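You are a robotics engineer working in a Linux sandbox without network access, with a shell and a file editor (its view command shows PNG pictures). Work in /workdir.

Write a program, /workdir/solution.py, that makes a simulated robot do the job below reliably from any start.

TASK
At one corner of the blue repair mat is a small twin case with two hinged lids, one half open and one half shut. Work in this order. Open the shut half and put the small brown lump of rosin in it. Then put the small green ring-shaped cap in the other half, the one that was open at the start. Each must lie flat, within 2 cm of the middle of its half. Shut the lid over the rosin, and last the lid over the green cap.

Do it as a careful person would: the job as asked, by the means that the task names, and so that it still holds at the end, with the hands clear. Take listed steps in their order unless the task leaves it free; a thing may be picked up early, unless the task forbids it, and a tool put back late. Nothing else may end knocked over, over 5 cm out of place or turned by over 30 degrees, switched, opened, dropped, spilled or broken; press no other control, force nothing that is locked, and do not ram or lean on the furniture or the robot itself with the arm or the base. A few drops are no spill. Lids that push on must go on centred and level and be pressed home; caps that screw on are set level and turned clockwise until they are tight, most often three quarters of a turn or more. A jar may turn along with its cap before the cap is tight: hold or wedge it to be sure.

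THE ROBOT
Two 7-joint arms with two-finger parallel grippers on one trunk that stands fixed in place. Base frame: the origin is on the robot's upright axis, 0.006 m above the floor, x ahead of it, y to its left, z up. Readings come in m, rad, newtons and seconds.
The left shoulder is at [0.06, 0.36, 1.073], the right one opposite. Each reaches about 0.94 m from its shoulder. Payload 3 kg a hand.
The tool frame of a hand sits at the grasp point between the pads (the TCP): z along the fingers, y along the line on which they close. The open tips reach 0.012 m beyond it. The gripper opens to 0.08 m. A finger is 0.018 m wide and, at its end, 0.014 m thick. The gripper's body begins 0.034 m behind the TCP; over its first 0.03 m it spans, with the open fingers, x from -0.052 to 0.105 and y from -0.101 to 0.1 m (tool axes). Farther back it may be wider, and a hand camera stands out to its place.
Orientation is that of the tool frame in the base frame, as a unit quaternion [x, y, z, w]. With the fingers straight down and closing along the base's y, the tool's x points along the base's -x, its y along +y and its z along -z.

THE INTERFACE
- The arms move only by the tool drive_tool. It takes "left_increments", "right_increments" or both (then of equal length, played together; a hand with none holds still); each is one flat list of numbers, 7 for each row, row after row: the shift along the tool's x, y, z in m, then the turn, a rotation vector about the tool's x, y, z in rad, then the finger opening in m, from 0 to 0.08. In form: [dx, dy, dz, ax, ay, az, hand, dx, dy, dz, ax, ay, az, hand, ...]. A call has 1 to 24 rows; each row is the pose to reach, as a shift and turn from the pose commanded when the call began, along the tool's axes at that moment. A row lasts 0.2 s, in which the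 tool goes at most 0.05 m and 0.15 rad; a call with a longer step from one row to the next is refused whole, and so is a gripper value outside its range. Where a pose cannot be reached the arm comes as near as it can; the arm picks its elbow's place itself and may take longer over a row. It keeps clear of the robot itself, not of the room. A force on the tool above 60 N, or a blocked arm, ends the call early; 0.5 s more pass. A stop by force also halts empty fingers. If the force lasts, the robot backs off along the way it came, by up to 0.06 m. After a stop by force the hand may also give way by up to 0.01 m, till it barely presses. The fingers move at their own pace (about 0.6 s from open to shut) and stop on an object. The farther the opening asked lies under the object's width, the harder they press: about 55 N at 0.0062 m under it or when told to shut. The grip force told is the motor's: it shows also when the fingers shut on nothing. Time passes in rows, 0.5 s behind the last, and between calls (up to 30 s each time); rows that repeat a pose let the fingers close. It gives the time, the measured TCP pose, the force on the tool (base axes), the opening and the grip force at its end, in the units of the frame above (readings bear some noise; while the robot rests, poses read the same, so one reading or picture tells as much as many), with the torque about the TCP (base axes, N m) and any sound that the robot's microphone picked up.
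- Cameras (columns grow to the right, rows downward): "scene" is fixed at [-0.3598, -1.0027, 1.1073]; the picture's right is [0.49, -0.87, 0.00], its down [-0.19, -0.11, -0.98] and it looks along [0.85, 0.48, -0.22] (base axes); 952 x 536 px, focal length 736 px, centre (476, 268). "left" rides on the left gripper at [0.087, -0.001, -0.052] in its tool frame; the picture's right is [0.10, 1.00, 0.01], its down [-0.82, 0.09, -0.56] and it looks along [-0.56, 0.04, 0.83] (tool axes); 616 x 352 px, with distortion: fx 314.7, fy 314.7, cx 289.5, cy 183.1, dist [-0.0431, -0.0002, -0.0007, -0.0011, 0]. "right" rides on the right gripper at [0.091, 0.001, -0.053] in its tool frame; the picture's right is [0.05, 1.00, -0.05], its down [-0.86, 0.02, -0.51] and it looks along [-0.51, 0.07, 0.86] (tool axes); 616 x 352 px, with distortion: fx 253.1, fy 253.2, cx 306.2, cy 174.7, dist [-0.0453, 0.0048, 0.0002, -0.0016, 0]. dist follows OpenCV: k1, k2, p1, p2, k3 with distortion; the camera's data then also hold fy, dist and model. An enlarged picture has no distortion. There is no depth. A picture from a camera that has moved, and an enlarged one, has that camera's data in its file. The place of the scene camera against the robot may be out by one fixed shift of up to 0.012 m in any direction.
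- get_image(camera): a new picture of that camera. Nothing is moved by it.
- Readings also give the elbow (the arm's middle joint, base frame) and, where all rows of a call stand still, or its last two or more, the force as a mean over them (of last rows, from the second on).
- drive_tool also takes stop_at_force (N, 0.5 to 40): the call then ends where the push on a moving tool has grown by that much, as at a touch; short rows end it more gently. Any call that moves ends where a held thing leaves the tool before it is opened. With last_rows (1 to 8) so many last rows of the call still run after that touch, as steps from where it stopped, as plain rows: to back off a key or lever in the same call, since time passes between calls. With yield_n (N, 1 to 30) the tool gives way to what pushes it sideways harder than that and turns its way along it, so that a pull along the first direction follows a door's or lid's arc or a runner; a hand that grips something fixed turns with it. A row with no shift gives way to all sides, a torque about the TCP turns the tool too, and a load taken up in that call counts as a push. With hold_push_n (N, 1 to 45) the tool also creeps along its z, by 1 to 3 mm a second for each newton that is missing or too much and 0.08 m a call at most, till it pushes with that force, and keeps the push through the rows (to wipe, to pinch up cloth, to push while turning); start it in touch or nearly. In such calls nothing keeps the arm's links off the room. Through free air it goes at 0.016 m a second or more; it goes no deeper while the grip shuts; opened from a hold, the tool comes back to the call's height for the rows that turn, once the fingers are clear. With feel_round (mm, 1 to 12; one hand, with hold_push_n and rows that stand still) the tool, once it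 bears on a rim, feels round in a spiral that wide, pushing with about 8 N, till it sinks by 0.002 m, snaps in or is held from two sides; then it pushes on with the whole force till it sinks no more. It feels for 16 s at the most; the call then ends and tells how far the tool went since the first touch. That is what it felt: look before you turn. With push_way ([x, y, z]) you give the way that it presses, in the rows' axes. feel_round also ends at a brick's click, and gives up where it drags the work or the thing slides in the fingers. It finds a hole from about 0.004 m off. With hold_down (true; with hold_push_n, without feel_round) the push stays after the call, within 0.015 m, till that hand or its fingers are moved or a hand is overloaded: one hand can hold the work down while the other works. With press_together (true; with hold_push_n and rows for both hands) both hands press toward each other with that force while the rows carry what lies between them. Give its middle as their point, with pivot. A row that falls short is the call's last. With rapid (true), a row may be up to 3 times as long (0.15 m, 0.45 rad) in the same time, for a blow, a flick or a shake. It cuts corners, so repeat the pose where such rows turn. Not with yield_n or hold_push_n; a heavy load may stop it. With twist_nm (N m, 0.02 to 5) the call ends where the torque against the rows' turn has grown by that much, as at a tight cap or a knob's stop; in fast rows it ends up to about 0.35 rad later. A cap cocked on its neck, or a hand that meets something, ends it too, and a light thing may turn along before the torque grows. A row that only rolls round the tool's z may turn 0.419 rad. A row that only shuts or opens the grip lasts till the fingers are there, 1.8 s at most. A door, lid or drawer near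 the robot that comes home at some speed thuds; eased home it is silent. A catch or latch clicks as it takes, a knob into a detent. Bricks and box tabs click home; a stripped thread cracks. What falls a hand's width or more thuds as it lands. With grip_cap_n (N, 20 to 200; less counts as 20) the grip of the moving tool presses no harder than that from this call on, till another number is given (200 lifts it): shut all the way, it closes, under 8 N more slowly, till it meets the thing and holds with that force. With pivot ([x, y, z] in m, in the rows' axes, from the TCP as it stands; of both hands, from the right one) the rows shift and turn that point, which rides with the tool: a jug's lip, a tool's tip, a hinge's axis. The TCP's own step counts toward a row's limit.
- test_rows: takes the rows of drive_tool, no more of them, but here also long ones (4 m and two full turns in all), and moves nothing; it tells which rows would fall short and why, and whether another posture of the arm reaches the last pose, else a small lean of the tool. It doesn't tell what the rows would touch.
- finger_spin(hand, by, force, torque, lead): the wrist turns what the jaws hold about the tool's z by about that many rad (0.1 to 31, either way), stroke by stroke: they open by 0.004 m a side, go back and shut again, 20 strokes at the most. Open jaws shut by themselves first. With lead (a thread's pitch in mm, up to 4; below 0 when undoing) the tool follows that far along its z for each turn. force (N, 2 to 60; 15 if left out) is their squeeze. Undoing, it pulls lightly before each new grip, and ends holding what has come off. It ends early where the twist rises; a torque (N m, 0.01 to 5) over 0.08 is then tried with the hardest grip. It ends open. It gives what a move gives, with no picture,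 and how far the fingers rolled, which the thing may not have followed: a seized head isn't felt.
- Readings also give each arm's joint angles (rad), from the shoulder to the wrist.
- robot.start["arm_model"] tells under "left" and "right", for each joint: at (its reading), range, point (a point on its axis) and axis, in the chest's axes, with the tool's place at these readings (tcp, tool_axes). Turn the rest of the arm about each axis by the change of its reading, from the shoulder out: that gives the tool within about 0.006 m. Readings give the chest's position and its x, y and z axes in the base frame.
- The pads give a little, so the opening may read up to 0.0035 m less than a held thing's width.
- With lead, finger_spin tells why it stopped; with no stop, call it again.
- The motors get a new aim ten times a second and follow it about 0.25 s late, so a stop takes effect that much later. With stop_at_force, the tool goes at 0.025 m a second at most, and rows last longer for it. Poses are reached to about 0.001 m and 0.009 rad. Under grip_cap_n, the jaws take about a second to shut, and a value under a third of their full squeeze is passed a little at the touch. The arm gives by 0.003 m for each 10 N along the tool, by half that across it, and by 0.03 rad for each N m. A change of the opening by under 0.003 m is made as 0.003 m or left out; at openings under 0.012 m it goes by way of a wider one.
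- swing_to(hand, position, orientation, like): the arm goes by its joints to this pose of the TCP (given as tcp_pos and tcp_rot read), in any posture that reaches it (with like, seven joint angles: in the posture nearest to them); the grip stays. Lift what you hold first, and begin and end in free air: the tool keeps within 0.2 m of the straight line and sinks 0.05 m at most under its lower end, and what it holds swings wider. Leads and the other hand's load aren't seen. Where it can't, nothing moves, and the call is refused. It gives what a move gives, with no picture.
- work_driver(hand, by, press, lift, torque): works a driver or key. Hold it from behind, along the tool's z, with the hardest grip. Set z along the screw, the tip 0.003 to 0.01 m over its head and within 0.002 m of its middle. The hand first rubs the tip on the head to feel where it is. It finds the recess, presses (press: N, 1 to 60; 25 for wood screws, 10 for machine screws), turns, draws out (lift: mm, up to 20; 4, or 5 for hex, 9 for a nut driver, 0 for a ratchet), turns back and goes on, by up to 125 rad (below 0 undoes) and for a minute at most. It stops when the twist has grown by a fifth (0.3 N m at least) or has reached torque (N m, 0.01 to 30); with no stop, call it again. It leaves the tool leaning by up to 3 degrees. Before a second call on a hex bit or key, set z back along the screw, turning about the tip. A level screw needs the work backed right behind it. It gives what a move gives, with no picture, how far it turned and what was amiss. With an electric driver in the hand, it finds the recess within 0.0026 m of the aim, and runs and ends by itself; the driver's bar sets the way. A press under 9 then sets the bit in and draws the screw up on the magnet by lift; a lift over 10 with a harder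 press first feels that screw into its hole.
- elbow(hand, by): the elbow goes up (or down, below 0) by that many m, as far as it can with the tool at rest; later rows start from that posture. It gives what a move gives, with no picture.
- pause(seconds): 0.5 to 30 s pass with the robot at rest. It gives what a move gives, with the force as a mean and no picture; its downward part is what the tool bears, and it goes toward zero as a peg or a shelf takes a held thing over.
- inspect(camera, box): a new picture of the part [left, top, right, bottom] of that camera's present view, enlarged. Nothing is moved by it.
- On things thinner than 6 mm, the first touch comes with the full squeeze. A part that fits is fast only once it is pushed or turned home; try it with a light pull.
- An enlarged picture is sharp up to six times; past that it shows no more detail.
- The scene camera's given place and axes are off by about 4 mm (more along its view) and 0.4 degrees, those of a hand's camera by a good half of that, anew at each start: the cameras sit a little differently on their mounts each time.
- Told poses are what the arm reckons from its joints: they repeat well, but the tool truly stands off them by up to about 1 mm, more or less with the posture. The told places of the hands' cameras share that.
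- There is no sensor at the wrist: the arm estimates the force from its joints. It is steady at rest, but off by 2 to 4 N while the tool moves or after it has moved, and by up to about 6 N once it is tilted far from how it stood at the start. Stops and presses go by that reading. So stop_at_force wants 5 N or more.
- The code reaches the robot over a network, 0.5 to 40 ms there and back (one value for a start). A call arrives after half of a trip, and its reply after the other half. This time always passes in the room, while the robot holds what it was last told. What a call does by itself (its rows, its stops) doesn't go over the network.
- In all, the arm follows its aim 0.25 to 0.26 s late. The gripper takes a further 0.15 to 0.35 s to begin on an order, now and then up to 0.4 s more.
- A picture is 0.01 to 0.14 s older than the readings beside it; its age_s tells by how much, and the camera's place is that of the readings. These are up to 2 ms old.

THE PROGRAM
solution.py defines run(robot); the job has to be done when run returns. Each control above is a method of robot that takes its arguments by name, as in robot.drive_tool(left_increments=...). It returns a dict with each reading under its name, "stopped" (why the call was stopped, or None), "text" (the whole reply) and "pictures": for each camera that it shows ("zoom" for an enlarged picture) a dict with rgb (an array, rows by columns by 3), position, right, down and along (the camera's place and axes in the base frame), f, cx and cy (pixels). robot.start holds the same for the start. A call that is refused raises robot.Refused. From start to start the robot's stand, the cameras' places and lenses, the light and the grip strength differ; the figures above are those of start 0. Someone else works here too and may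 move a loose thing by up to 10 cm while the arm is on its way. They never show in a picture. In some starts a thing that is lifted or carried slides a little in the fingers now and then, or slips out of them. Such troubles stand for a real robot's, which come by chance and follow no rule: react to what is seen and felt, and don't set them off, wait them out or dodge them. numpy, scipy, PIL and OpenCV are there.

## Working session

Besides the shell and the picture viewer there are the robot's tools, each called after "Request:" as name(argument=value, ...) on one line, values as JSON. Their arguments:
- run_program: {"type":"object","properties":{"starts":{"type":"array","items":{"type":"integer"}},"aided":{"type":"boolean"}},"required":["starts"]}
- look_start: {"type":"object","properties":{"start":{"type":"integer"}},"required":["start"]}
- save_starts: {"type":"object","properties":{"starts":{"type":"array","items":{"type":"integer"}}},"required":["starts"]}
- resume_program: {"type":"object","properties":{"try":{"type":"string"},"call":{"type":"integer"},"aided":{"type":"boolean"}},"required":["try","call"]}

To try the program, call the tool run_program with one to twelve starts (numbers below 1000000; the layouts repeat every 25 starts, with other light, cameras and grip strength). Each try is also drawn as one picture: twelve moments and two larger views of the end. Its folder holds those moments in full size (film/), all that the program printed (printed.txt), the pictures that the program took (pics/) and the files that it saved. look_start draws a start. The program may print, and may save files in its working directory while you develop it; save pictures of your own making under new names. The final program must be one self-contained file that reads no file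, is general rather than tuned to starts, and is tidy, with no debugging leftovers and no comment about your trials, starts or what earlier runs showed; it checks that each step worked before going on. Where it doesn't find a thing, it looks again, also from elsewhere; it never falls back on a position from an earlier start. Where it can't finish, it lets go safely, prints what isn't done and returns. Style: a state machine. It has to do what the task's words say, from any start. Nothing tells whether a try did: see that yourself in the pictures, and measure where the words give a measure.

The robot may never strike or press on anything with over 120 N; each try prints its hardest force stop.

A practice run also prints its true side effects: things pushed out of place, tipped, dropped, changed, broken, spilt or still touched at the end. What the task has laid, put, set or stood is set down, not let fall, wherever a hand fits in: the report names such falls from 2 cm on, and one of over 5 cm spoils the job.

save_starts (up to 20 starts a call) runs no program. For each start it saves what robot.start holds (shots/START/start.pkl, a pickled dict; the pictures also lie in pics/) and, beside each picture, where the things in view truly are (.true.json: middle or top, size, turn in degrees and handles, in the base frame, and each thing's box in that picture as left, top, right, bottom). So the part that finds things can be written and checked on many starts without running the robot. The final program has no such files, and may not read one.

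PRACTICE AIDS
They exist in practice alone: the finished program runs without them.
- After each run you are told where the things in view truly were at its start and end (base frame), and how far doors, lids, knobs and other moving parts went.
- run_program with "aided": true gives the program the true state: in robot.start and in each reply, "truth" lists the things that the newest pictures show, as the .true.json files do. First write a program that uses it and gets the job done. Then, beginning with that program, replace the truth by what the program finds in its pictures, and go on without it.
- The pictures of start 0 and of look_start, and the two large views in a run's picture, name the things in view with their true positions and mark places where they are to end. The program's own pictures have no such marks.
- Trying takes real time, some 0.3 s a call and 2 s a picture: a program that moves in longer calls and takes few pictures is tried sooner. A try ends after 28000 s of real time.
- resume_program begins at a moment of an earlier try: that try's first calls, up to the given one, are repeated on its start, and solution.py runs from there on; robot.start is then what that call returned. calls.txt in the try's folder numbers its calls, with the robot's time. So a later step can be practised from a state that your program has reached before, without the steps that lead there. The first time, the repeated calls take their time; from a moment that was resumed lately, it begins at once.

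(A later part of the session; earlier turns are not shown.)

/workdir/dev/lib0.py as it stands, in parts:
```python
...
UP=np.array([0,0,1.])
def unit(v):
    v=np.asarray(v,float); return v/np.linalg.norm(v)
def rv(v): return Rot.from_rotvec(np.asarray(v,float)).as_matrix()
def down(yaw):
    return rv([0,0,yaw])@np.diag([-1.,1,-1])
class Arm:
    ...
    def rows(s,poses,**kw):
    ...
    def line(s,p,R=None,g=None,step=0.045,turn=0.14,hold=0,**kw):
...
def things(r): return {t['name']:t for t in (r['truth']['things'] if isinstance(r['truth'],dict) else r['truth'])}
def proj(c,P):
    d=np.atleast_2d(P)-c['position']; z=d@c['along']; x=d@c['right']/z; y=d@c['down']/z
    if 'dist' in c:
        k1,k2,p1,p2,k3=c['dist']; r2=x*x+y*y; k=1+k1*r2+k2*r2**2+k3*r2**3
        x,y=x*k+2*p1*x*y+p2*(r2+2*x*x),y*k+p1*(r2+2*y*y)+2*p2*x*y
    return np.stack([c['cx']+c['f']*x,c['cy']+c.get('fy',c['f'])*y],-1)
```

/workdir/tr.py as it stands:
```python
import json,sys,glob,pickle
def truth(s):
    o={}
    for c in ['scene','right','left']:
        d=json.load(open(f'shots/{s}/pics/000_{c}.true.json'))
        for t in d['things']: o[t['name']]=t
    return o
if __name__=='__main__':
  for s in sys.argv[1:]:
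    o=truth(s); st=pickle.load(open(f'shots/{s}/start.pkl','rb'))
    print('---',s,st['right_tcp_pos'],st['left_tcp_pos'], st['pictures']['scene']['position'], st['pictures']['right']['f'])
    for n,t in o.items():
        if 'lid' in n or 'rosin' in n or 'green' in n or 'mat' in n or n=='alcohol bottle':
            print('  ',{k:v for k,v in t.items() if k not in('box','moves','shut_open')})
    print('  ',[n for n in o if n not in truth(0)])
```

View /workdir/m1.png

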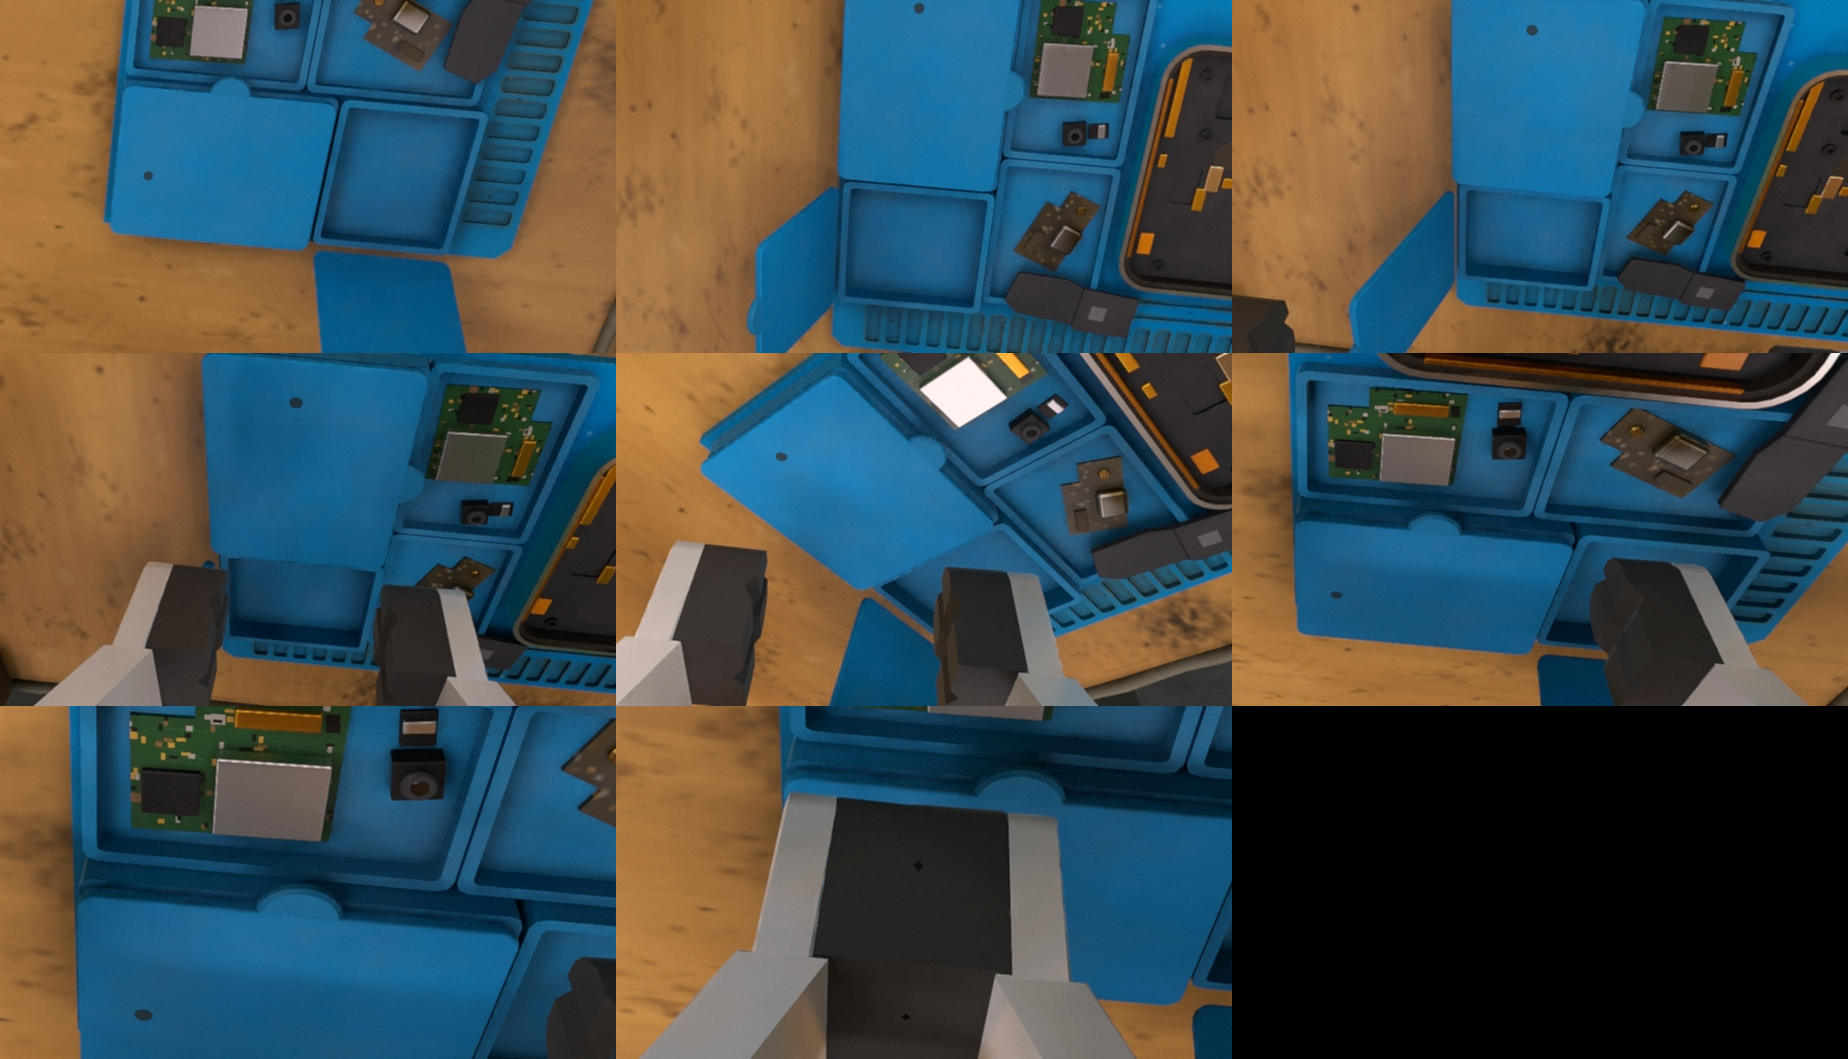

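View /workdir/m2.png

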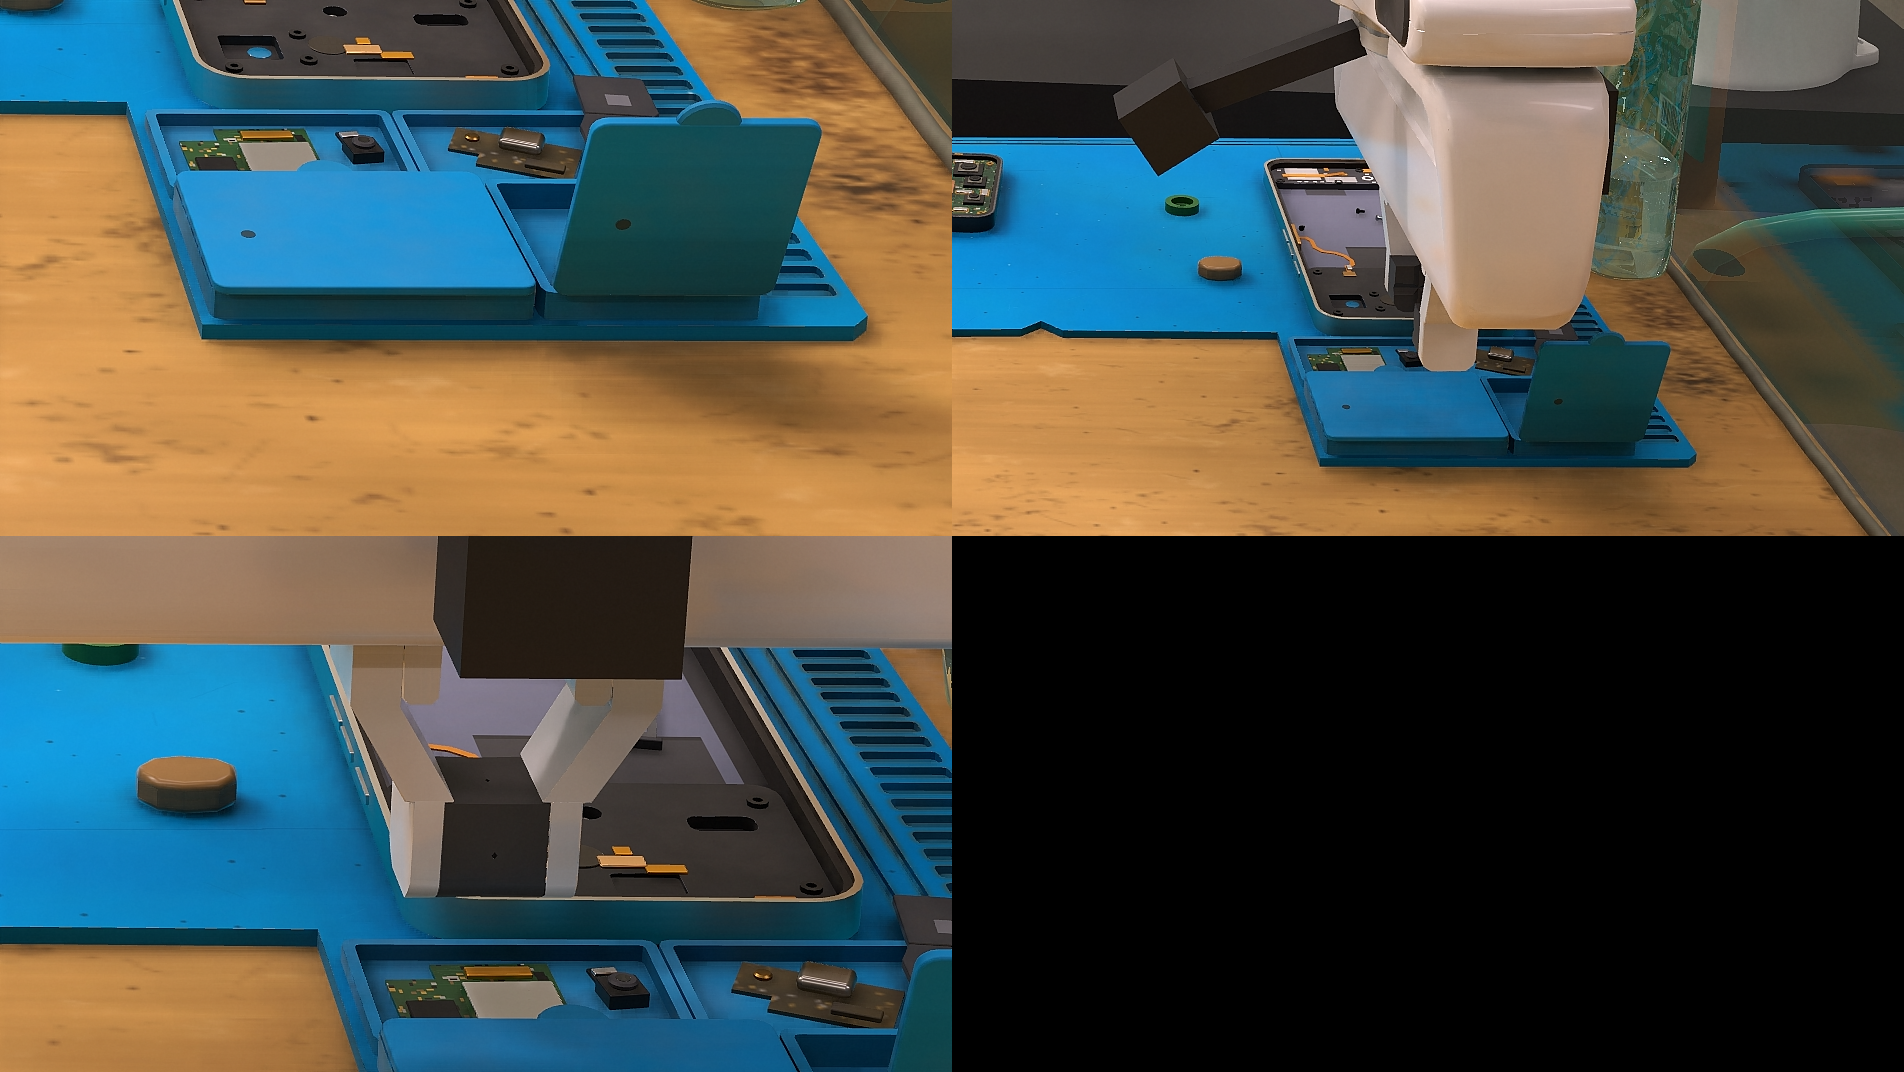

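```bash
cd /workdir; cat > dev/viz.py <<'E'
import numpy as np, cv2, json
from PIL import Image
from lib0 import *
def ortho(c,O,F,x0,x1,y0,y1,z,res):
    # rows: -X (far at top), cols: -Y (left at left)
    xs=np.arange(x1,x0,-res); ys=np.arange(y1,y0,-res)
    G=np.stack(np.meshgrid(xs,ys,indexing='ij'),-1).reshape(-1,2)
    P=O+np.c_[G,np.full(len(G),z)]@F.T
    uv=proj(c,P).astype(np.float32).reshape(len(xs),len(ys),2)-0.5
    uv[((P-c['position'])@c['along']).reshape(len(xs),len(ys))<0.02]=-9
    return cv2.remap(c['rgb'],uv[...,0],uv[...,1],cv2.INTER_CUBIC)
def grid(im,x0,x1,y0,y1,res,step):
    im=im.copy()
    for x in np.arange(np.ceil(x0/step)*step,x1,step):
        r=int(round((x1-x)/res)); cv2.putText(im,'%d'%round(x*1000),(0,r+4),0,0.4,(255,255,0),1)
        for y in np.arange(np.ceil(y0/step)*step,y1,step):
            cc=int(round((y1-y)/res)); cv2.circle(im,(cc,r),1,(255,0,0),-1)
    for y in np.arange(np.ceil(y0/step)*step,y1,step):
        cc=int(round((y1-y)/res)); cv2.putText(im,'%d'%round(y*1000),(cc-10,10),0,0.4,(255,255,0),1)
    return im
def load(path):
    c={k:(np.array(v) if isinstance(v,list) else v) for k,v in json.load(open(path[:-4]+'.json')).items()}
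    c['rgb']=np.array(Image.open(path).convert('RGB')); return c
def mosaic(ims,n,path,size=None):
    if size: ims=[cv2.resize(i,size,interpolation=cv2.INTER_AREA) for i in ims]
    h=max(i.shape[0] for i in ims); w=max(i.shape[1] for i in ims)
    W=np.zeros((h*((len(ims)+n-1)//n),w*n,3),np.uint8)
    for k,i in enumerate(ims): W[h*(k//n):h*(k//n)+i.shape[0],w*(k%n):w*(k%n)+i.shape[1]]=i
    Image.fromarray(W).save(path)
E
cd dev; python3 -c "
from viz import *
O,F,log=pickle.load(open('../runs/002_start1/log.pkl','rb'))
b=(-0.1,0.015,-0.075,0.075)
ims=[grid(ortho(log[i][2],O,F,*b,0.0,0.00016),*b,0.00016,0.01) for i in (1,3)]
mosaic(ims,2,'../m1.png')
import sys; sys.path.append('..'); import os; os.chdir('..')
from tr import truth
ims=[]
b=(-0.36,0.24,-0.46,0.2)
for s,cam in ((1,'right'),(8,'left'),(13,'right'),(5,'right')):
    T=truth(s);L,Rr=T['left screw box lid'],T['right screw box lid']
    Y=unit(L['axis']); X=np.cross(Y,UP); O=(np.array(L['pivot'])+Rr['pivot'])/2; F=np.stack([X,Y,UP],1)
    c=pickle.load(open(f'shots/{s}/start.pkl','rb'))['pictures'][cam]
    ims.append(grid(ortho(c,O,F,*b,-0.008,0.0009),*b,0.0009,0.05))
mosaic(ims,2,'m2.png')
for s in range(15):
    T=truth(s);L,Rr=T['left screw box lid'],T['right screw box lid']
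    Y=unit(L['axis']); X=np.cross(Y,UP); O=(np.array(L['pivot'])+Rr['pivot'])/2; F=np.stack([X,Y,UP],1)
    f=lambda p:np.round((np.array(p)-O)@F*1000).astype(int)
    print(s,*[(n[:5],f(T[n]['centre']).tolist()) for n in ('silicone repair mat','rosin lump','green tube cap','alcohol bottle','nozzle cap') if n in T],'shL',f([.06,.36,1.073]),'shR',f([.06,-.36,1.073]))
"
```

```text
0 ('silic', [-151, -156, -5]) ('rosin', [-144, -75, -4]) ('green', [-216, -80, -5]) ('alcoh', [-166, 93, 79]) shL [-1183  -299   288] shR [-468 -386  288]
1 ('silic', [-150, -157, -4]) ('rosin', [-144, -75, -3]) ('green', [-212, -84, -5]) ('alcoh', [-175, 93, 80]) ('nozzl', [34, -331, 107]) shL [-573  296  279] shR [-645 -421  279]
2 ('silic', [-150, -156, -4]) ('rosin', [-143, -75, -4]) ('green', [-219, -82, -5]) ('alcoh', [-174, 92, 80]) ('nozzl', [35, -331, 107]) shL [-1033   -18   290] shR [-546 -548  290]
3 ('silic', [-150, -157, -4]) ('rosin', [-144, -76, -4]) ('green', [-212, -88, -5]) ('alcoh', [-180, 92, 80]) shL [-1210  -336   280] shR [-492 -387  280]
4 ('silic', [-149, -157, -5]) ('rosin', [-143, -75, -4]) ('green', [-217, -88, -5]) ('nozzl', [35, -331, 107]) shL [-741  -10  279] shR [-705 -729  279]
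5 ('silic', [-150, -157, -5]) ('rosin', [-143, -76, -4]) ('green', [-212, -81, -6]) ('alcoh', [-177, 91, 79]) ('nozzl', [34, -331, 106]) shL [-987  -88  290] shR [-508 -625  290]
6 ('silic', [-151, -156, -5]) ('rosin', [-144, -75, -4]) ('green', [-215, -86, -5]) ('nozzl', [33, -331, 106]) shL [-993 -108  281] shR [-549 -675  281]
7 ('silic', [-150, -157, -4]) ('rosin', [-143, -76, -4]) ('green', [-217, -82, -5]) ('nozzl', [36, -331, 107]) shL [-1040  -102   291] shR [-549 -629  291]
8 ('silic', [-150, -156, -5]) ('rosin', [-144, -75, -5]) ('green', [-218, -84, -6]) shL [-809  -79  275] shR [-795 -799  275]
9 ('silic', [-150, -156, -5]) ('rosin', [-144, -75, -4]) ('green', [-213, -79, -5]) ('alcoh', [-182, 94, 79]) ('nozzl', [33, -331, 106]) shL [-1075   -89   286] shR [-528 -557  286]
10 ('silic', [-149, -157, -5]) ('rosin', [-143, -77, -4]) ('green', [-218, -84, -5]) ('alcoh', [-178, 91, 80]) shL [-685  159  278] shR [-627 -559  278]
11 ('silic', [-150, -157, -4]) ('rosin', [-143, -75, -4]) ('green', [-213, -87, -5]) ('nozzl', [35, -330, 107]) shL [-1041   -85   274] shR [-535 -598  274]
12 ('silic', [-150, -157, -5]) ('rosin', [-143, -75, -4]) ('green', [-216, -81, -6]) ('nozzl', [35, -331, 106]) shL [-1058   -74   288] shR [-575 -607  288]
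13 ('silic', [-150, -157, -4]) ('rosin', [-144, -76, -4]) ('green', [-209, -86, -5]) ('alcoh', [-182, 94, 80]) ('nozzl', [35, -331, 107]) shL [-642  250  286] shR [-664 -469  286]
14 ('silic', [-151, -156, -5]) ('rosin', [-144, -75, -4]) ('green', [-213, -78, -5]) ('nozzl', [34, -331, 107]) shL [-988  -22  282] shR [-500 -552  282]
```

View /workdir/m1.png

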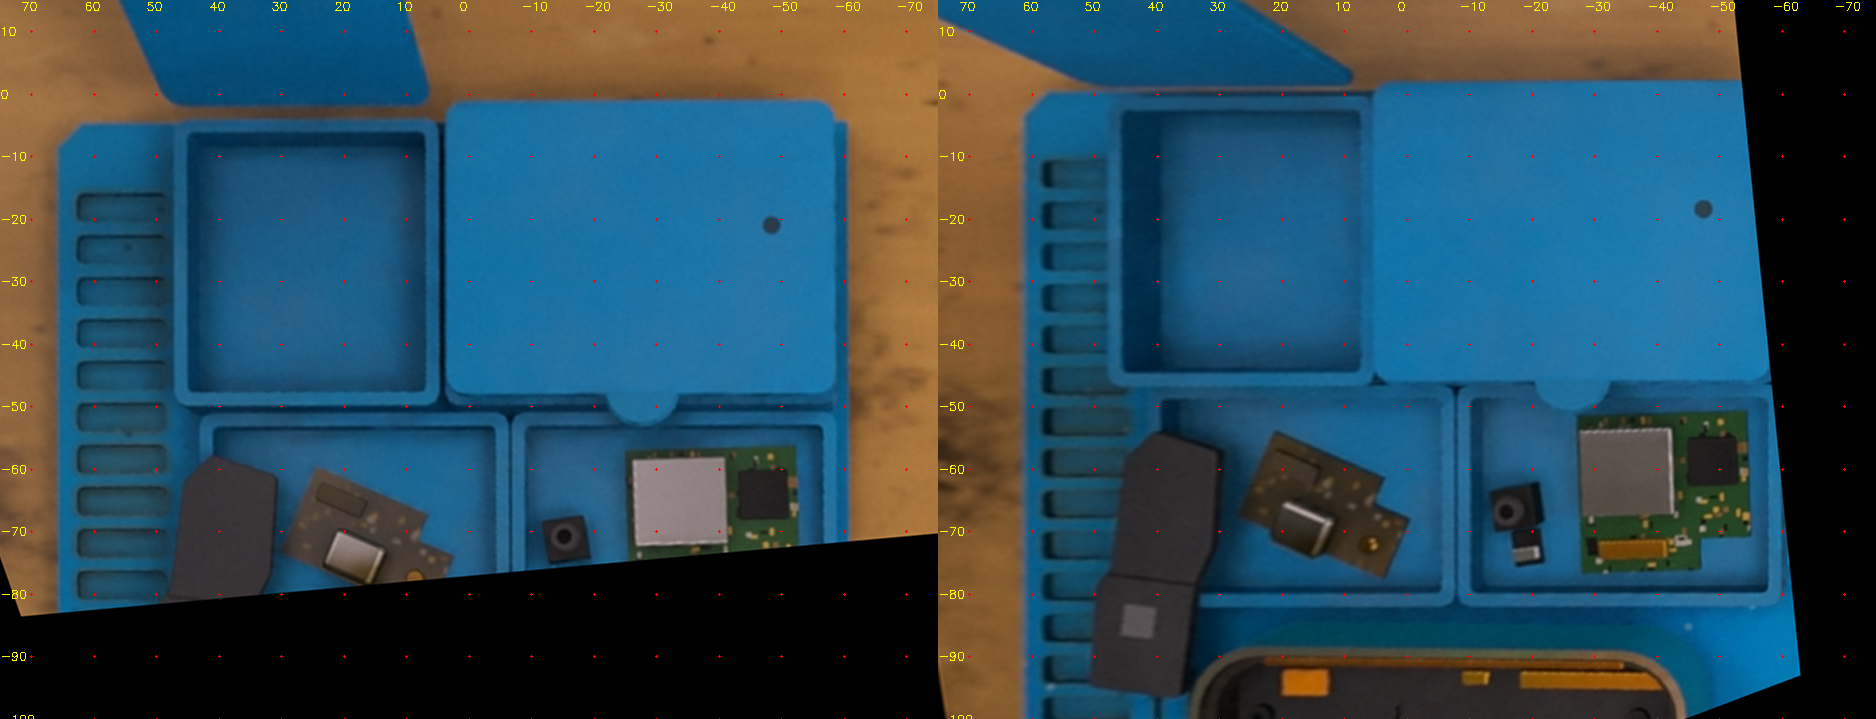

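View /workdir/m2.png

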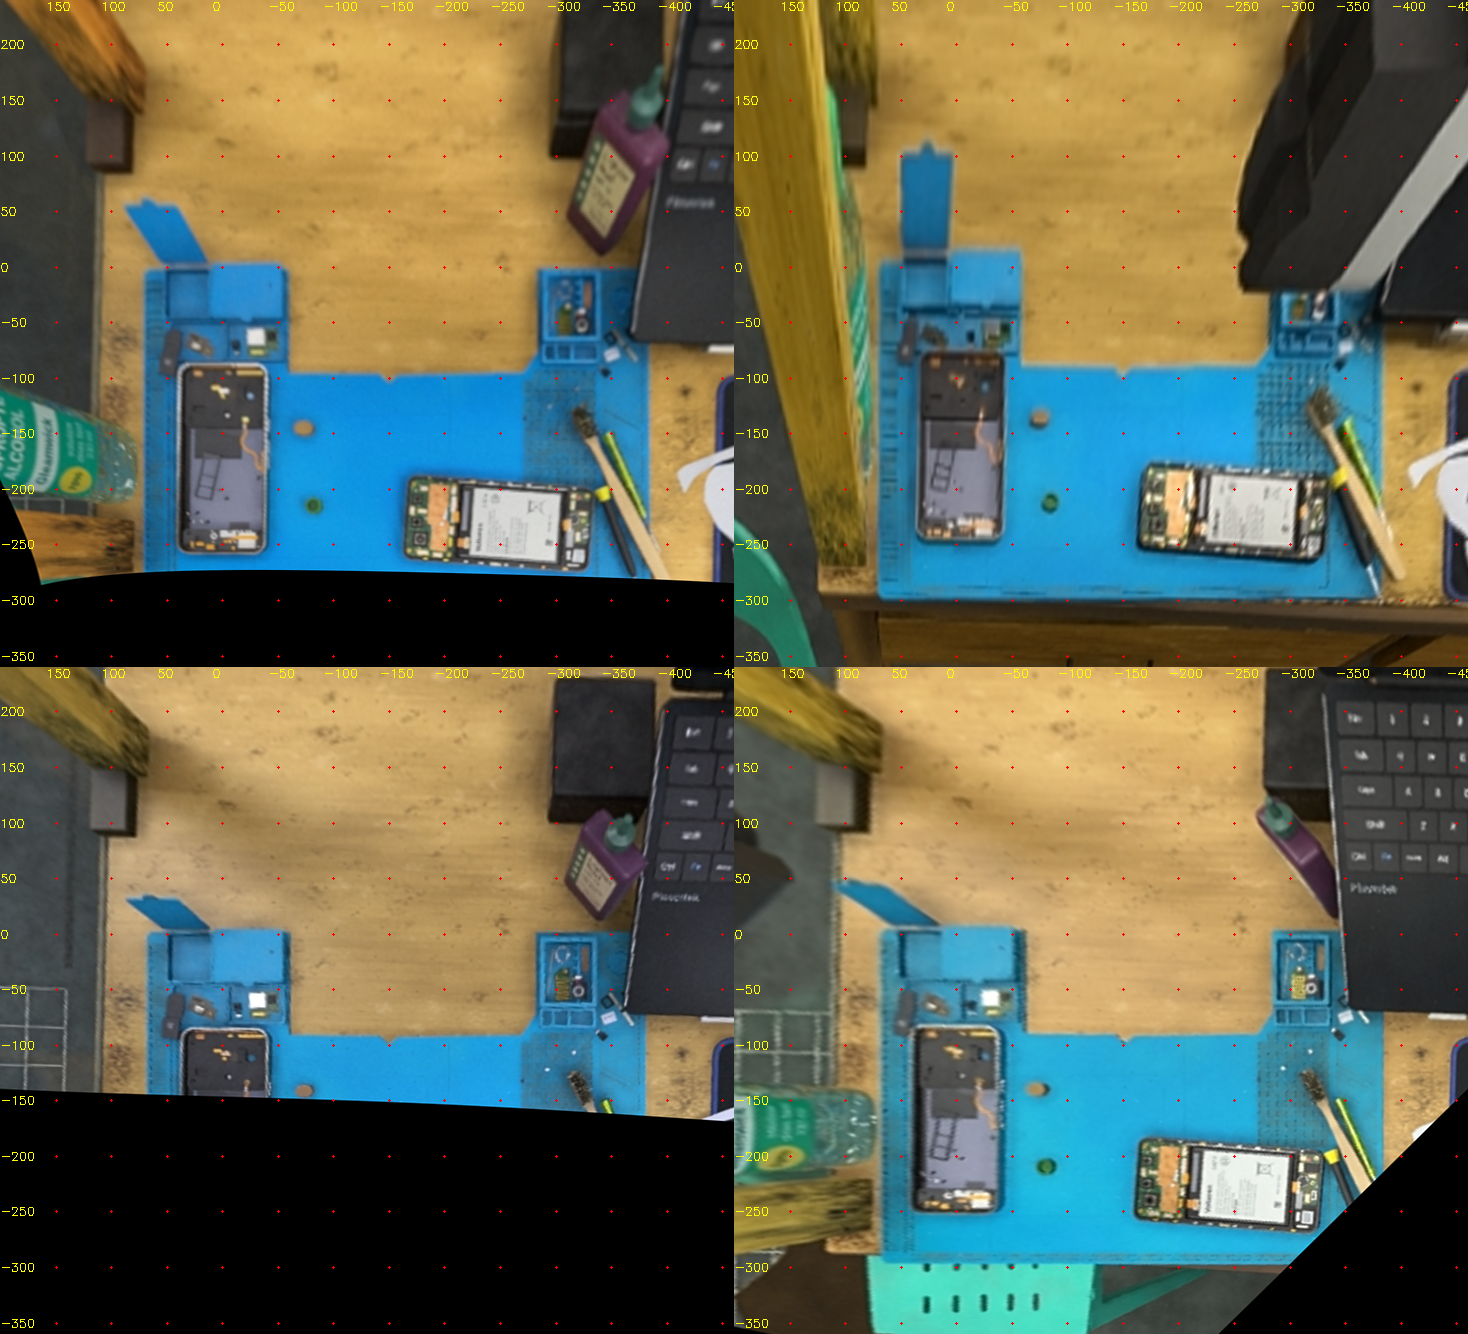

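```bash
cd /workdir; cat > dev/e2.py <<'E'
def run(robot):
    T=things(robot.start)
    a=Arm(robot,'right')
    L,Rr=T['left screw box lid'],T['right screw box lid']
    Y=unit(L['axis']); X=np.cross(Y,UP); O=(np.array(L['pivot'])+Rr['pivot'])/2
    yaw=np.arctan2(X[1],X[0]); F=np.stack([X,Y,UP],1)
    log=[]
    W=lambda *p:O+F@np.array(p)/1000
    def snap(tag,cam='scene',at=(-0.025,-0.01,0.015),half=0.07):
        r=robot.get_image(camera=cam); c=r['pictures'][cam]; T=things(r)
        P=O+F@np.array(at); u,v=proj(c,P)[0]; h=half*c['f']/((P-c['position'])@c['along'])
        H,W=c['rgb'].shape[:2]
        z=robot.inspect(camera=cam,box=[int(max(0,u-h)),int(max(0,v-h*.56)),int(min(W,u+h)),int(min(H,v+h*.56))])
        print('==',tag,'tcp',(a.p-O)@F*1000,[(T[n].get('now'),T[n]['centre']) for n in ('right screw box lid','left screw box lid','silicone repair mat') if n in T])
        log.append((tag,c,z['pictures']['zoom'],a.p,a.R))
    def say(r): print('   ',(a.p-O)@F*1000,[l for l in r['text'].split('\n') if not l.startswith(('left','right','chest','t:'))])
    a.line(W(-39,-27,150),down(yaw),g=0.03)
    a.line(W(-30,-27,20))
    say(a.line(W(-30,-27,8),step=0.001,stop_at_force=6)); snap('lidtop')
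    a.line(W(-39,-27,20),g=0.072,hold=2)
    say(a.line(W(-39,-27,6),step=0.001,stop_at_force=6)); snap('wall')
    z=(a.p-O)[2]*1000
    say(a.line(W(-39,-27,z+0.3)))
    say(a.line(a.cp,g=0.0,grip_cap_n=20)); snap('grip')
    c=np.array([-38.5,0,0.]); off=np.array([-39,-27,z+0.3])-c
    for a0,a1 in ((0,5),(5,20),(20,45)):
        say(a.rows([(W(*(off+rv([0,np.radians(t),0])@c)),a.cR,0.0) for t in np.linspace(a0,a1,6)[1:]])); print(a.f@F,a.width,a.gf); snap('arc%d'%a1)
    say(a.line(a.cp,g=0.072,hold=3)); snap('rel')
    robot.pause(seconds=3); snap('rel2')
    say(a.line(a.cp,g=0.0))
    for a0,a1 in ((45,75),(75,104)):
        say(a.rows([(W(*(off+rv([0,np.radians(t),0])@c)),a.cR,0.0) for t in np.linspace(a0,a1,6)[1:]],stop_at_force=20)); print(a.f@F,a.width,a.gf); snap('arc%d'%a1)
    say(a.line(a.cp,g=0.072,hold=3)); snap('rel')
    a.line(a.cp+[0,0,0.05]); snap('up')
    pickle.dump((O,F,log),open('log.pkl','wb'))
E
cat dev/lib0.py dev/e2.py > solution.py
cat > dev/show.py <<'E'
import sys,glob
from viz import *
d=sorted(glob.glob('/workdir/runs/*'))[-1]
print(open(d+'/printed.txt').read())
O,F,log=pickle.load(open(d+'/log.pkl','rb'))
ims=[]
for l in log:
    im=cv2.resize(l[2]['rgb'],(560,320),interpolation=cv2.INTER_AREA); cv2.putText(im,l[0],(5,20),0,0.7,(255,255,0),2); ims.append(im)
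mosaic(ims,3,'/workdir/m1.png')
E
```

```text
(no output)
```

Request:
run_program(starts=[1], aided=true)

```text
start 1: the program ran to its end; ended at 34 s after 41 calls; force stops 0; side effects: camera tipped; picture: runs/004_start1/film.png
truly, at the start (base frame, m): right screw box lid middle [0.639, 0.094, 0.794], turned to -0.0 degrees (shut 0.0, open 110.0); rosin lump middle [0.524, 0.034, 0.791], turned -86.0 degrees; silicone repair mat middle [0.526, -0.048, 0.79], turned -84.0 degrees; green tube cap middle [0.457, 0.019, 0.789], turned 117.0 degrees; left screw box lid middle [0.665, 0.151, 0.816], turned to 110.0 degrees (shut 0.0, open 110.0); alcohol bottle cap middle [0.476, 0.198, 0.964], turned 7.0 degrees; alcohol bottle middle [0.476, 0.198, 0.874], turned 7.0 degrees; nozzle cap middle [0.727, -0.202, 0.901], turned -134.0 degrees; old phone battery middle [0.457, -0.155, 0.793], turned -89.0 degrees; opened phone middle [0.457, -0.144, 0.793], turned -89.0 degrees; bamboo toothbrush middle [0.49, -0.251, 0.795], turned 33.0 degrees; SIM tray middle [0.474, 0.115, 0.79], turned -97.0 degrees; green screwdriver middle [0.495, -0.261, 0.792], turned -150.0 degrees; yellow-capped screwdriver middle [0.444, -0.257, 0.792], turned -153.0 degrees; vibration motor board middle [0.641, -0.2, 0.794], turned 6.0 degrees; front camera module middle [0.601, -0.225, 0.79], turned -36.0 degrees
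truly, at the end (base frame, m): right screw box lid middle [0.653, 0.092, 0.794], turned to -0.0 degrees (shut 0.0, open 110.0); rosin lump middle [0.536, 0.032, 0.791], turned -87.0 degrees; silicone repair mat middle [0.536, -0.046, 0.79], turned -86.0 degrees; green tube cap middle [0.466, 0.023, 0.789], turned 117.0 degrees; left screw box lid middle [0.68, 0.148, 0.816], turned to 110.0 degrees (shut 0.0, open 110.0); spare logic board middle [0.61, 0.076, 0.789], turned -84.0 degrees; camera module middle [0.603, 0.103, 0.791], turned 47.0 degrees; spare charging board middle [0.605, 0.13, 0.789], turned -114.0 degrees; board cover plate middle [0.594, 0.154, 0.791], turned -93.0 degrees; phone back cover middle [0.504, 0.101, 0.791], turned -87.0 degrees; SIM tray middle [0.488, 0.115, 0.79], turned -102.0 degrees; alcohol bottle middle [0.476, 0.198, 0.874], turned 7.0 degrees; left desk drawer middle [0.567, -0.076, 0.687], slid to 0.0 (shut 0.0, open 0.31); toothpick middle [0.657, -0.177, 0.788], turned -2.0 degrees; solder wire coil middle [0.675, -0.187, 0.789], turned -87.0 degrees; nozzle cap middle [0.727, -0.202, 0.901], turned -134.0 degrees
truly, parts that move: right screw box lid turns from 0 (shut) to 110 (open) degrees: -0 at the start, -0 to 0.1 on the way, -0 at the end; left screw box lid turns from 0 (shut) to 110 (open) degrees: 110 at the start, 110 to 110 on the way, 110 at the end; left desk drawer slides from 0 (shut) to 310 (open) mm: 0 at the start, 0 to 0 on the way, 0 at the end
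 1.435 -0.14   0.831  0.646]
    [-39.2015 -26.8965  11.6   ] []
== grip tcp [-39.2015 -26.8965  11.6   ] [(0.1, [0.639, 0.094, 0.795]), (110.0, [0.665, 0.151, 0.816]), (None, [0.526, -0.048, 0.79])]
    [-39.291  -26.7869  13.3   ] []
[-0.1095 -0.0894 -4.5   ] 0.0611 19.8
== arc5 tcp [-39.291  -26.7869  13.3   ] [(0.1, [0.639, 0.094, 0.796]), (110.0, [0.664, 0.151, 0.818]), (None, [0.526, -0.048, 0.791])]
    [-36.6348 -27.3568  23.2   ] []
[-3.0371 -2.2059 -5.    ] 0.0611 19.4
== arc20 tcp [-36.6348 -27.3568  23.2   ] [(0.1, [0.642, 0.094, 0.807]), (110.0, [0.667, 0.15, 0.83]), (None, [0.528, -0.047, 0.797])]
    [-27.7497 -27.9527  36.9   ] []
[-0.8482 -2.427  -3.9   ] 0.0613 19.4
== arc45 tcp [-27.7497 -27.9527  36.9   ] [(0.1, [0.65, 0.094, 0.82]), (110.0, [0.676, 0.149, 0.845]), (None, [0.535, -0.045, 0.805])]
t 20.0 err mm [ 0.1698 -1.4505 -1.2236] rot [ 0.0061 -0.0017 -0.014 ] f [-0.3 -0.6  1.5] w 0.0718 0.1 q [ 0.562  0.862  0.136  1.4   -0.127  0.881  0.642]
    [-27.7005 -28.4602  38.    ] []
== rel tcp [-27.7005 -28.4602  38.    ] [(-0.0, [0.653, 0.092, 0.794]), (110.0, [0.68, 0.148, 0.816]), (None, [0.536, -0.046, 0.79])]
== rel2 tcp [-27.7005 -28.4602  38.    ] [(-0.0, [0.653, 0.092, 0.794]), (110.0, [0.68, 0.148, 0.816]), (None, [0.536, -0.046, 0.79])]
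t 28.1 err mm [ 0.1698 -1.4505 -1.2236] rot [ 0.0061 -0.0017 -0.014 ] f [-0.3 -0.6  1.5] w 0.0 37.8 q [ 0.562  0.862  0.136  1.4   -0.127  0.881  0.642]
    [-27.7005 -28.4602  38.    ] []
    [-10.3554 -26.8955  49.    ] []
[-0.7759  0.2794  0.    ] 0.0 37.6
== arc75 tcp [-10.3554 -26.8955  49.    ] [(-0.0, [0.653, 0.092, 0.794]), (110.0, [0.68, 0.148, 0.816]), (None, [0.536, -0.046, 0.79])]
    [  8.5896 -27.402   48.7   ] []
[-0.6171 -0.1387  0.3   ] 0.0 37.9
== arc104 tcp [  8.5896 -27.402   48.7   ] [(-0.0, [0.653, 0.092, 0.794]), (110.0, [0.68, 0.148, 0.816]), (None, [0.536, -0.046, 0.79])]
t 33.3 err mm [ 0.0172 -0.0225 -0.2564] rot [-0.0019 -0.0021 -0.006 ] f [-1.1 -0.2  1.2] w 0.072 0.0 q [ 0.559  0.967  0.127  1.173 -0.127  1.007  0.604]
    [  8.8288 -27.0241  49.1   ] []
== rel tcp [  8.8288 -27.0241  49.1   ] [(-0.0, [0.653, 0.092, 0.794]), (110.0, [0.68, 0.148, 0.816]), (None, [0.536, -0.046, 0.79])]
t 34.3 err mm [ 0.6172 -0.0225 -1.0564] rot [-0.004  -0.0002 -0.008 ] f [0.5 0.1 0.4] w 0.072 0.0 q [ 0.557  0.897  0.133  1.168 -0.12   1.082  0.6  ]
== up tcp [  9.4258 -27.0844  98.3   ] [(-0.0, [0.653, 0.092, 0.794]), (110.0, [0.68, 0.148, 0.816]), (None, [0.536, -0.046, 0.79])]
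```

```bash
cd /workdir/dev; python3 show.py | cut -c1-230
```

```text
t 2.1 err mm [-0.6109 -0.4172 -0.8   ] rot [-0.002  -0.0001  0.0033] f [-0.1  0.5  0. ] w 0.0302 0.0 q [ 0.557  0.672  0.159  1.426 -0.115  1.054  0.635]
t 3.4 err mm [-0.0653  0.2783 -0.    ] rot [-0.002  -0.0001  0.0033] f [-0.7 -0.2  0.6] w 0.0302 0.1 q [ 0.569  0.894  0.134  1.389 -0.138  0.867  0.639]
STOP stopped in row 11 (right hand): the force on the tool changed by as much as was asked; the commanded pose now lies on the row's line, as far along as the tool got
t 6.2 err mm [-0.1653  0.1783  6.    ] rot [-0.002  -0.0001  0.0033] f [-0.1  0.4  1.5] w 0.0302 0.1 q [ 0.569  0.904  0.133  1.388 -0.14   0.859  0.639]
    [-30.1466 -26.806   14.    ] ["stopped in row 11 (right hand): the force on the tool changed by as much as was asked; the commanded pose now lies on the row's line, as far along as the tool got"]
== lidtop tcp [-30.1466 -26.806   14.    ] [(-0.0, [0.639, 0.094, 0.794]), (110.0, [0.665, 0.151, 0.816]), (None, [0.526, -0.048, 0.79])]
t 7.8 err mm [ 0.0891 -0.4172 -0.5   ] rot [ 0.0021 -0.0019  0.    ] f [ 0.7 -0.6  0.1] w 0.0722 0.0 q [ 0.571  0.869  0.134  1.44  -0.14   0.841  0.646]
STOP stopped in row 12 (right hand): the force on the tool changed by as much as was asked; the commanded pose now lies on the row's line, as far along as the tool got
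t 10.8 err mm [-0.0109 -0.5172  5.7   ] rot [ 0.0041 -0.0018  0.    ] f [-1.  -0.3  2.2] w 0.0722 0.1 q [ 0.571  0.881  0.133  1.436 -0.14   0.829  0.646]
    [-39.0628 -27.5135  11.7   ] ["stopped in row 12 (right hand): the force on the tool changed by as much as was asked; the commanded pose now lies on the row's line, as far along as the tool got"]
== wall tcp [-39.0628 -27.5135  11.7   ] [(-0.0, [0.639, 0.094, 0.794]), (110.0, [0.665, 0.151, 0.816]), (None, [0.526, -0.048, 0.79])]
t 11.5 err mm [-0.1109 -0.4172 -0.3   ] rot [-0.002  -0.0001 -0.    ] f [-1.1 -0.5  2. ] w 0.0722 0.1 q [ 0.572  0.881  0.133  1.436 -0.14   0.829  0.648]
    [-39.1523 -27.404   11.7   ] []
t 13.0 err mm [-0.2109  0.0828 -0.4   ] rot [0. 0. 0.] f [-0.9 -0.8  1. ] w 0.0611 19.0 q [ 0.572  0.883  0.133  1.435 -0.14   0.831  0.646]
    [-39.2015 -26.8965  11.6   ] []
== grip tcp [-39.2015 -26.8965  11.6   ] [(0.1, [0.639, 0.094, 0.795]), (110.0, [0.665, 0.151, 0.816]), (None, [0.526, -0.048, 0.79])]
    [-39.291  -26.7869  13.3   ] []
[-0.1095 -0.0894 -4.5   ] 0.0611 19.8
== arc5 tcp [-39.291  -26.7869  13.3   ] [(0.1, [0.639, 0.094, 0.796]), (110.0, [0.664, 0.151, 0.818]), (None, [0.526, -0.048, 0.791])]
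    [-36.6348 -27.3568  23.2   ] []
[-3.0371 -2.2059 -5.    ] 0.0611 19.4
== arc20 tcp [-36.6348 -27.3568  23.2   ] [(0.1, [0.642, 0.094, 0.807]), (110.0, [0.667, 0.15, 0.83]), (None, [0.528, -0.047, 0.797])]
    [-27.7497 -27.9527  36.9   ] []
[-0.8482 -2.427  -3.9   ] 0.0613 19.4
== arc45 tcp [-27.7497 -27.9527  36.9   ] [(0.1, [0.65, 0.094, 0.82]), (110.0, [0.676, 0.149, 0.845]), (None, [0.535, -0.045, 0.805])]
t 20.0 err mm [ 0.1698 -1.4505 -1.2236] rot [ 0.0061 -0.0017 -0.014 ] f [-0.3 -0.6  1.5] w 0.0718 0.1 q [ 0.562  0.862  0.136  1.4   -0.127  0.881  0.642]
    [-27.7005 -28.4602  38.    ] []
== rel tcp [-27.7005 -28.4602  38.    ] [(-0.0, [0.653, 0.092, 0.794]), (110.0, [0.68, 0.148, 0.816]), (None, [0.536, -0.046, 0.79])]
== rel2 tcp [-27.7005 -28.4602  38.    ] [(-0.0, [0.653, 0.092, 0.794]), (110.0, [0.68, 0.148, 0.816]), (None, [0.536, -0.046, 0.79])]
t 28.1 err mm [ 0.1698 -1.4505 -1.2236] rot [ 0.0061 -0.0017 -0.014 ] f [-0.3 -0.6  1.5] w 0.0 37.8 q [ 0.562  0.862  0.136  1.4   -0.127  0.881  0.642]
    [-27.7005 -28.4602  38.    ] []
    [-10.3554 -26.8955  49.    ] []
[-0.7759  0.2794  0.    ] 0.0 37.6
== arc75 tcp [-10.3554 -26.8955  49.    ] [(-0.0, [0.653, 0.092, 0.794]), (110.0, [0.68, 0.148, 0.816]), (None, [0.536, -0.046, 0.79])]
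    [  8.5896 -27.402   48.7   ] []
[-0.6171 -0.1387  0.3   ] 0.0 37.9
== arc104 tcp [  8.5896 -27.402   48.7   ] [(-0.0, [0.653, 0.092, 0.794]), (110.0, [0.68, 0.148, 0.816]), (None, [0.536, -0.046, 0.79])]
t 33.3 err mm [ 0.0172 -0.0225 -0.2564] rot [-0.0019 -0.0021 -0.006 ] f [-1.1 -0.2  1.2] w 0.072 0.0 q [ 0.559  0.967  0.127  1.173 -0.127  1.007  0.604]
    [  8.8288 -27.0241  49.1   ] []
== rel tcp [  8.8288 -27.0241  49.1   ] [(-0.0, [0.653, 0.092, 0.794]), (110.0, [0.68, 0.148, 0.816]), (None, [0.536, -0.046, 0.79])]
t 34.3 err mm [ 0.6172 -0.0225 -1.0564] rot [-0.004  -0.0002 -0.008 ] f [0.5 0.1 0.4] w 0.072 0.0 q [ 0.557  0.897  0.133  1.168 -0.12   1.082  0.6  ]
== up tcp [  9.4258 -27.0844  98.3   ] [(-0.0, [0.653, 0.092, 0.794]), (110.0, [0.68, 0.148, 0.816]), (None, [0.536, -0.046, 0.79])]
```

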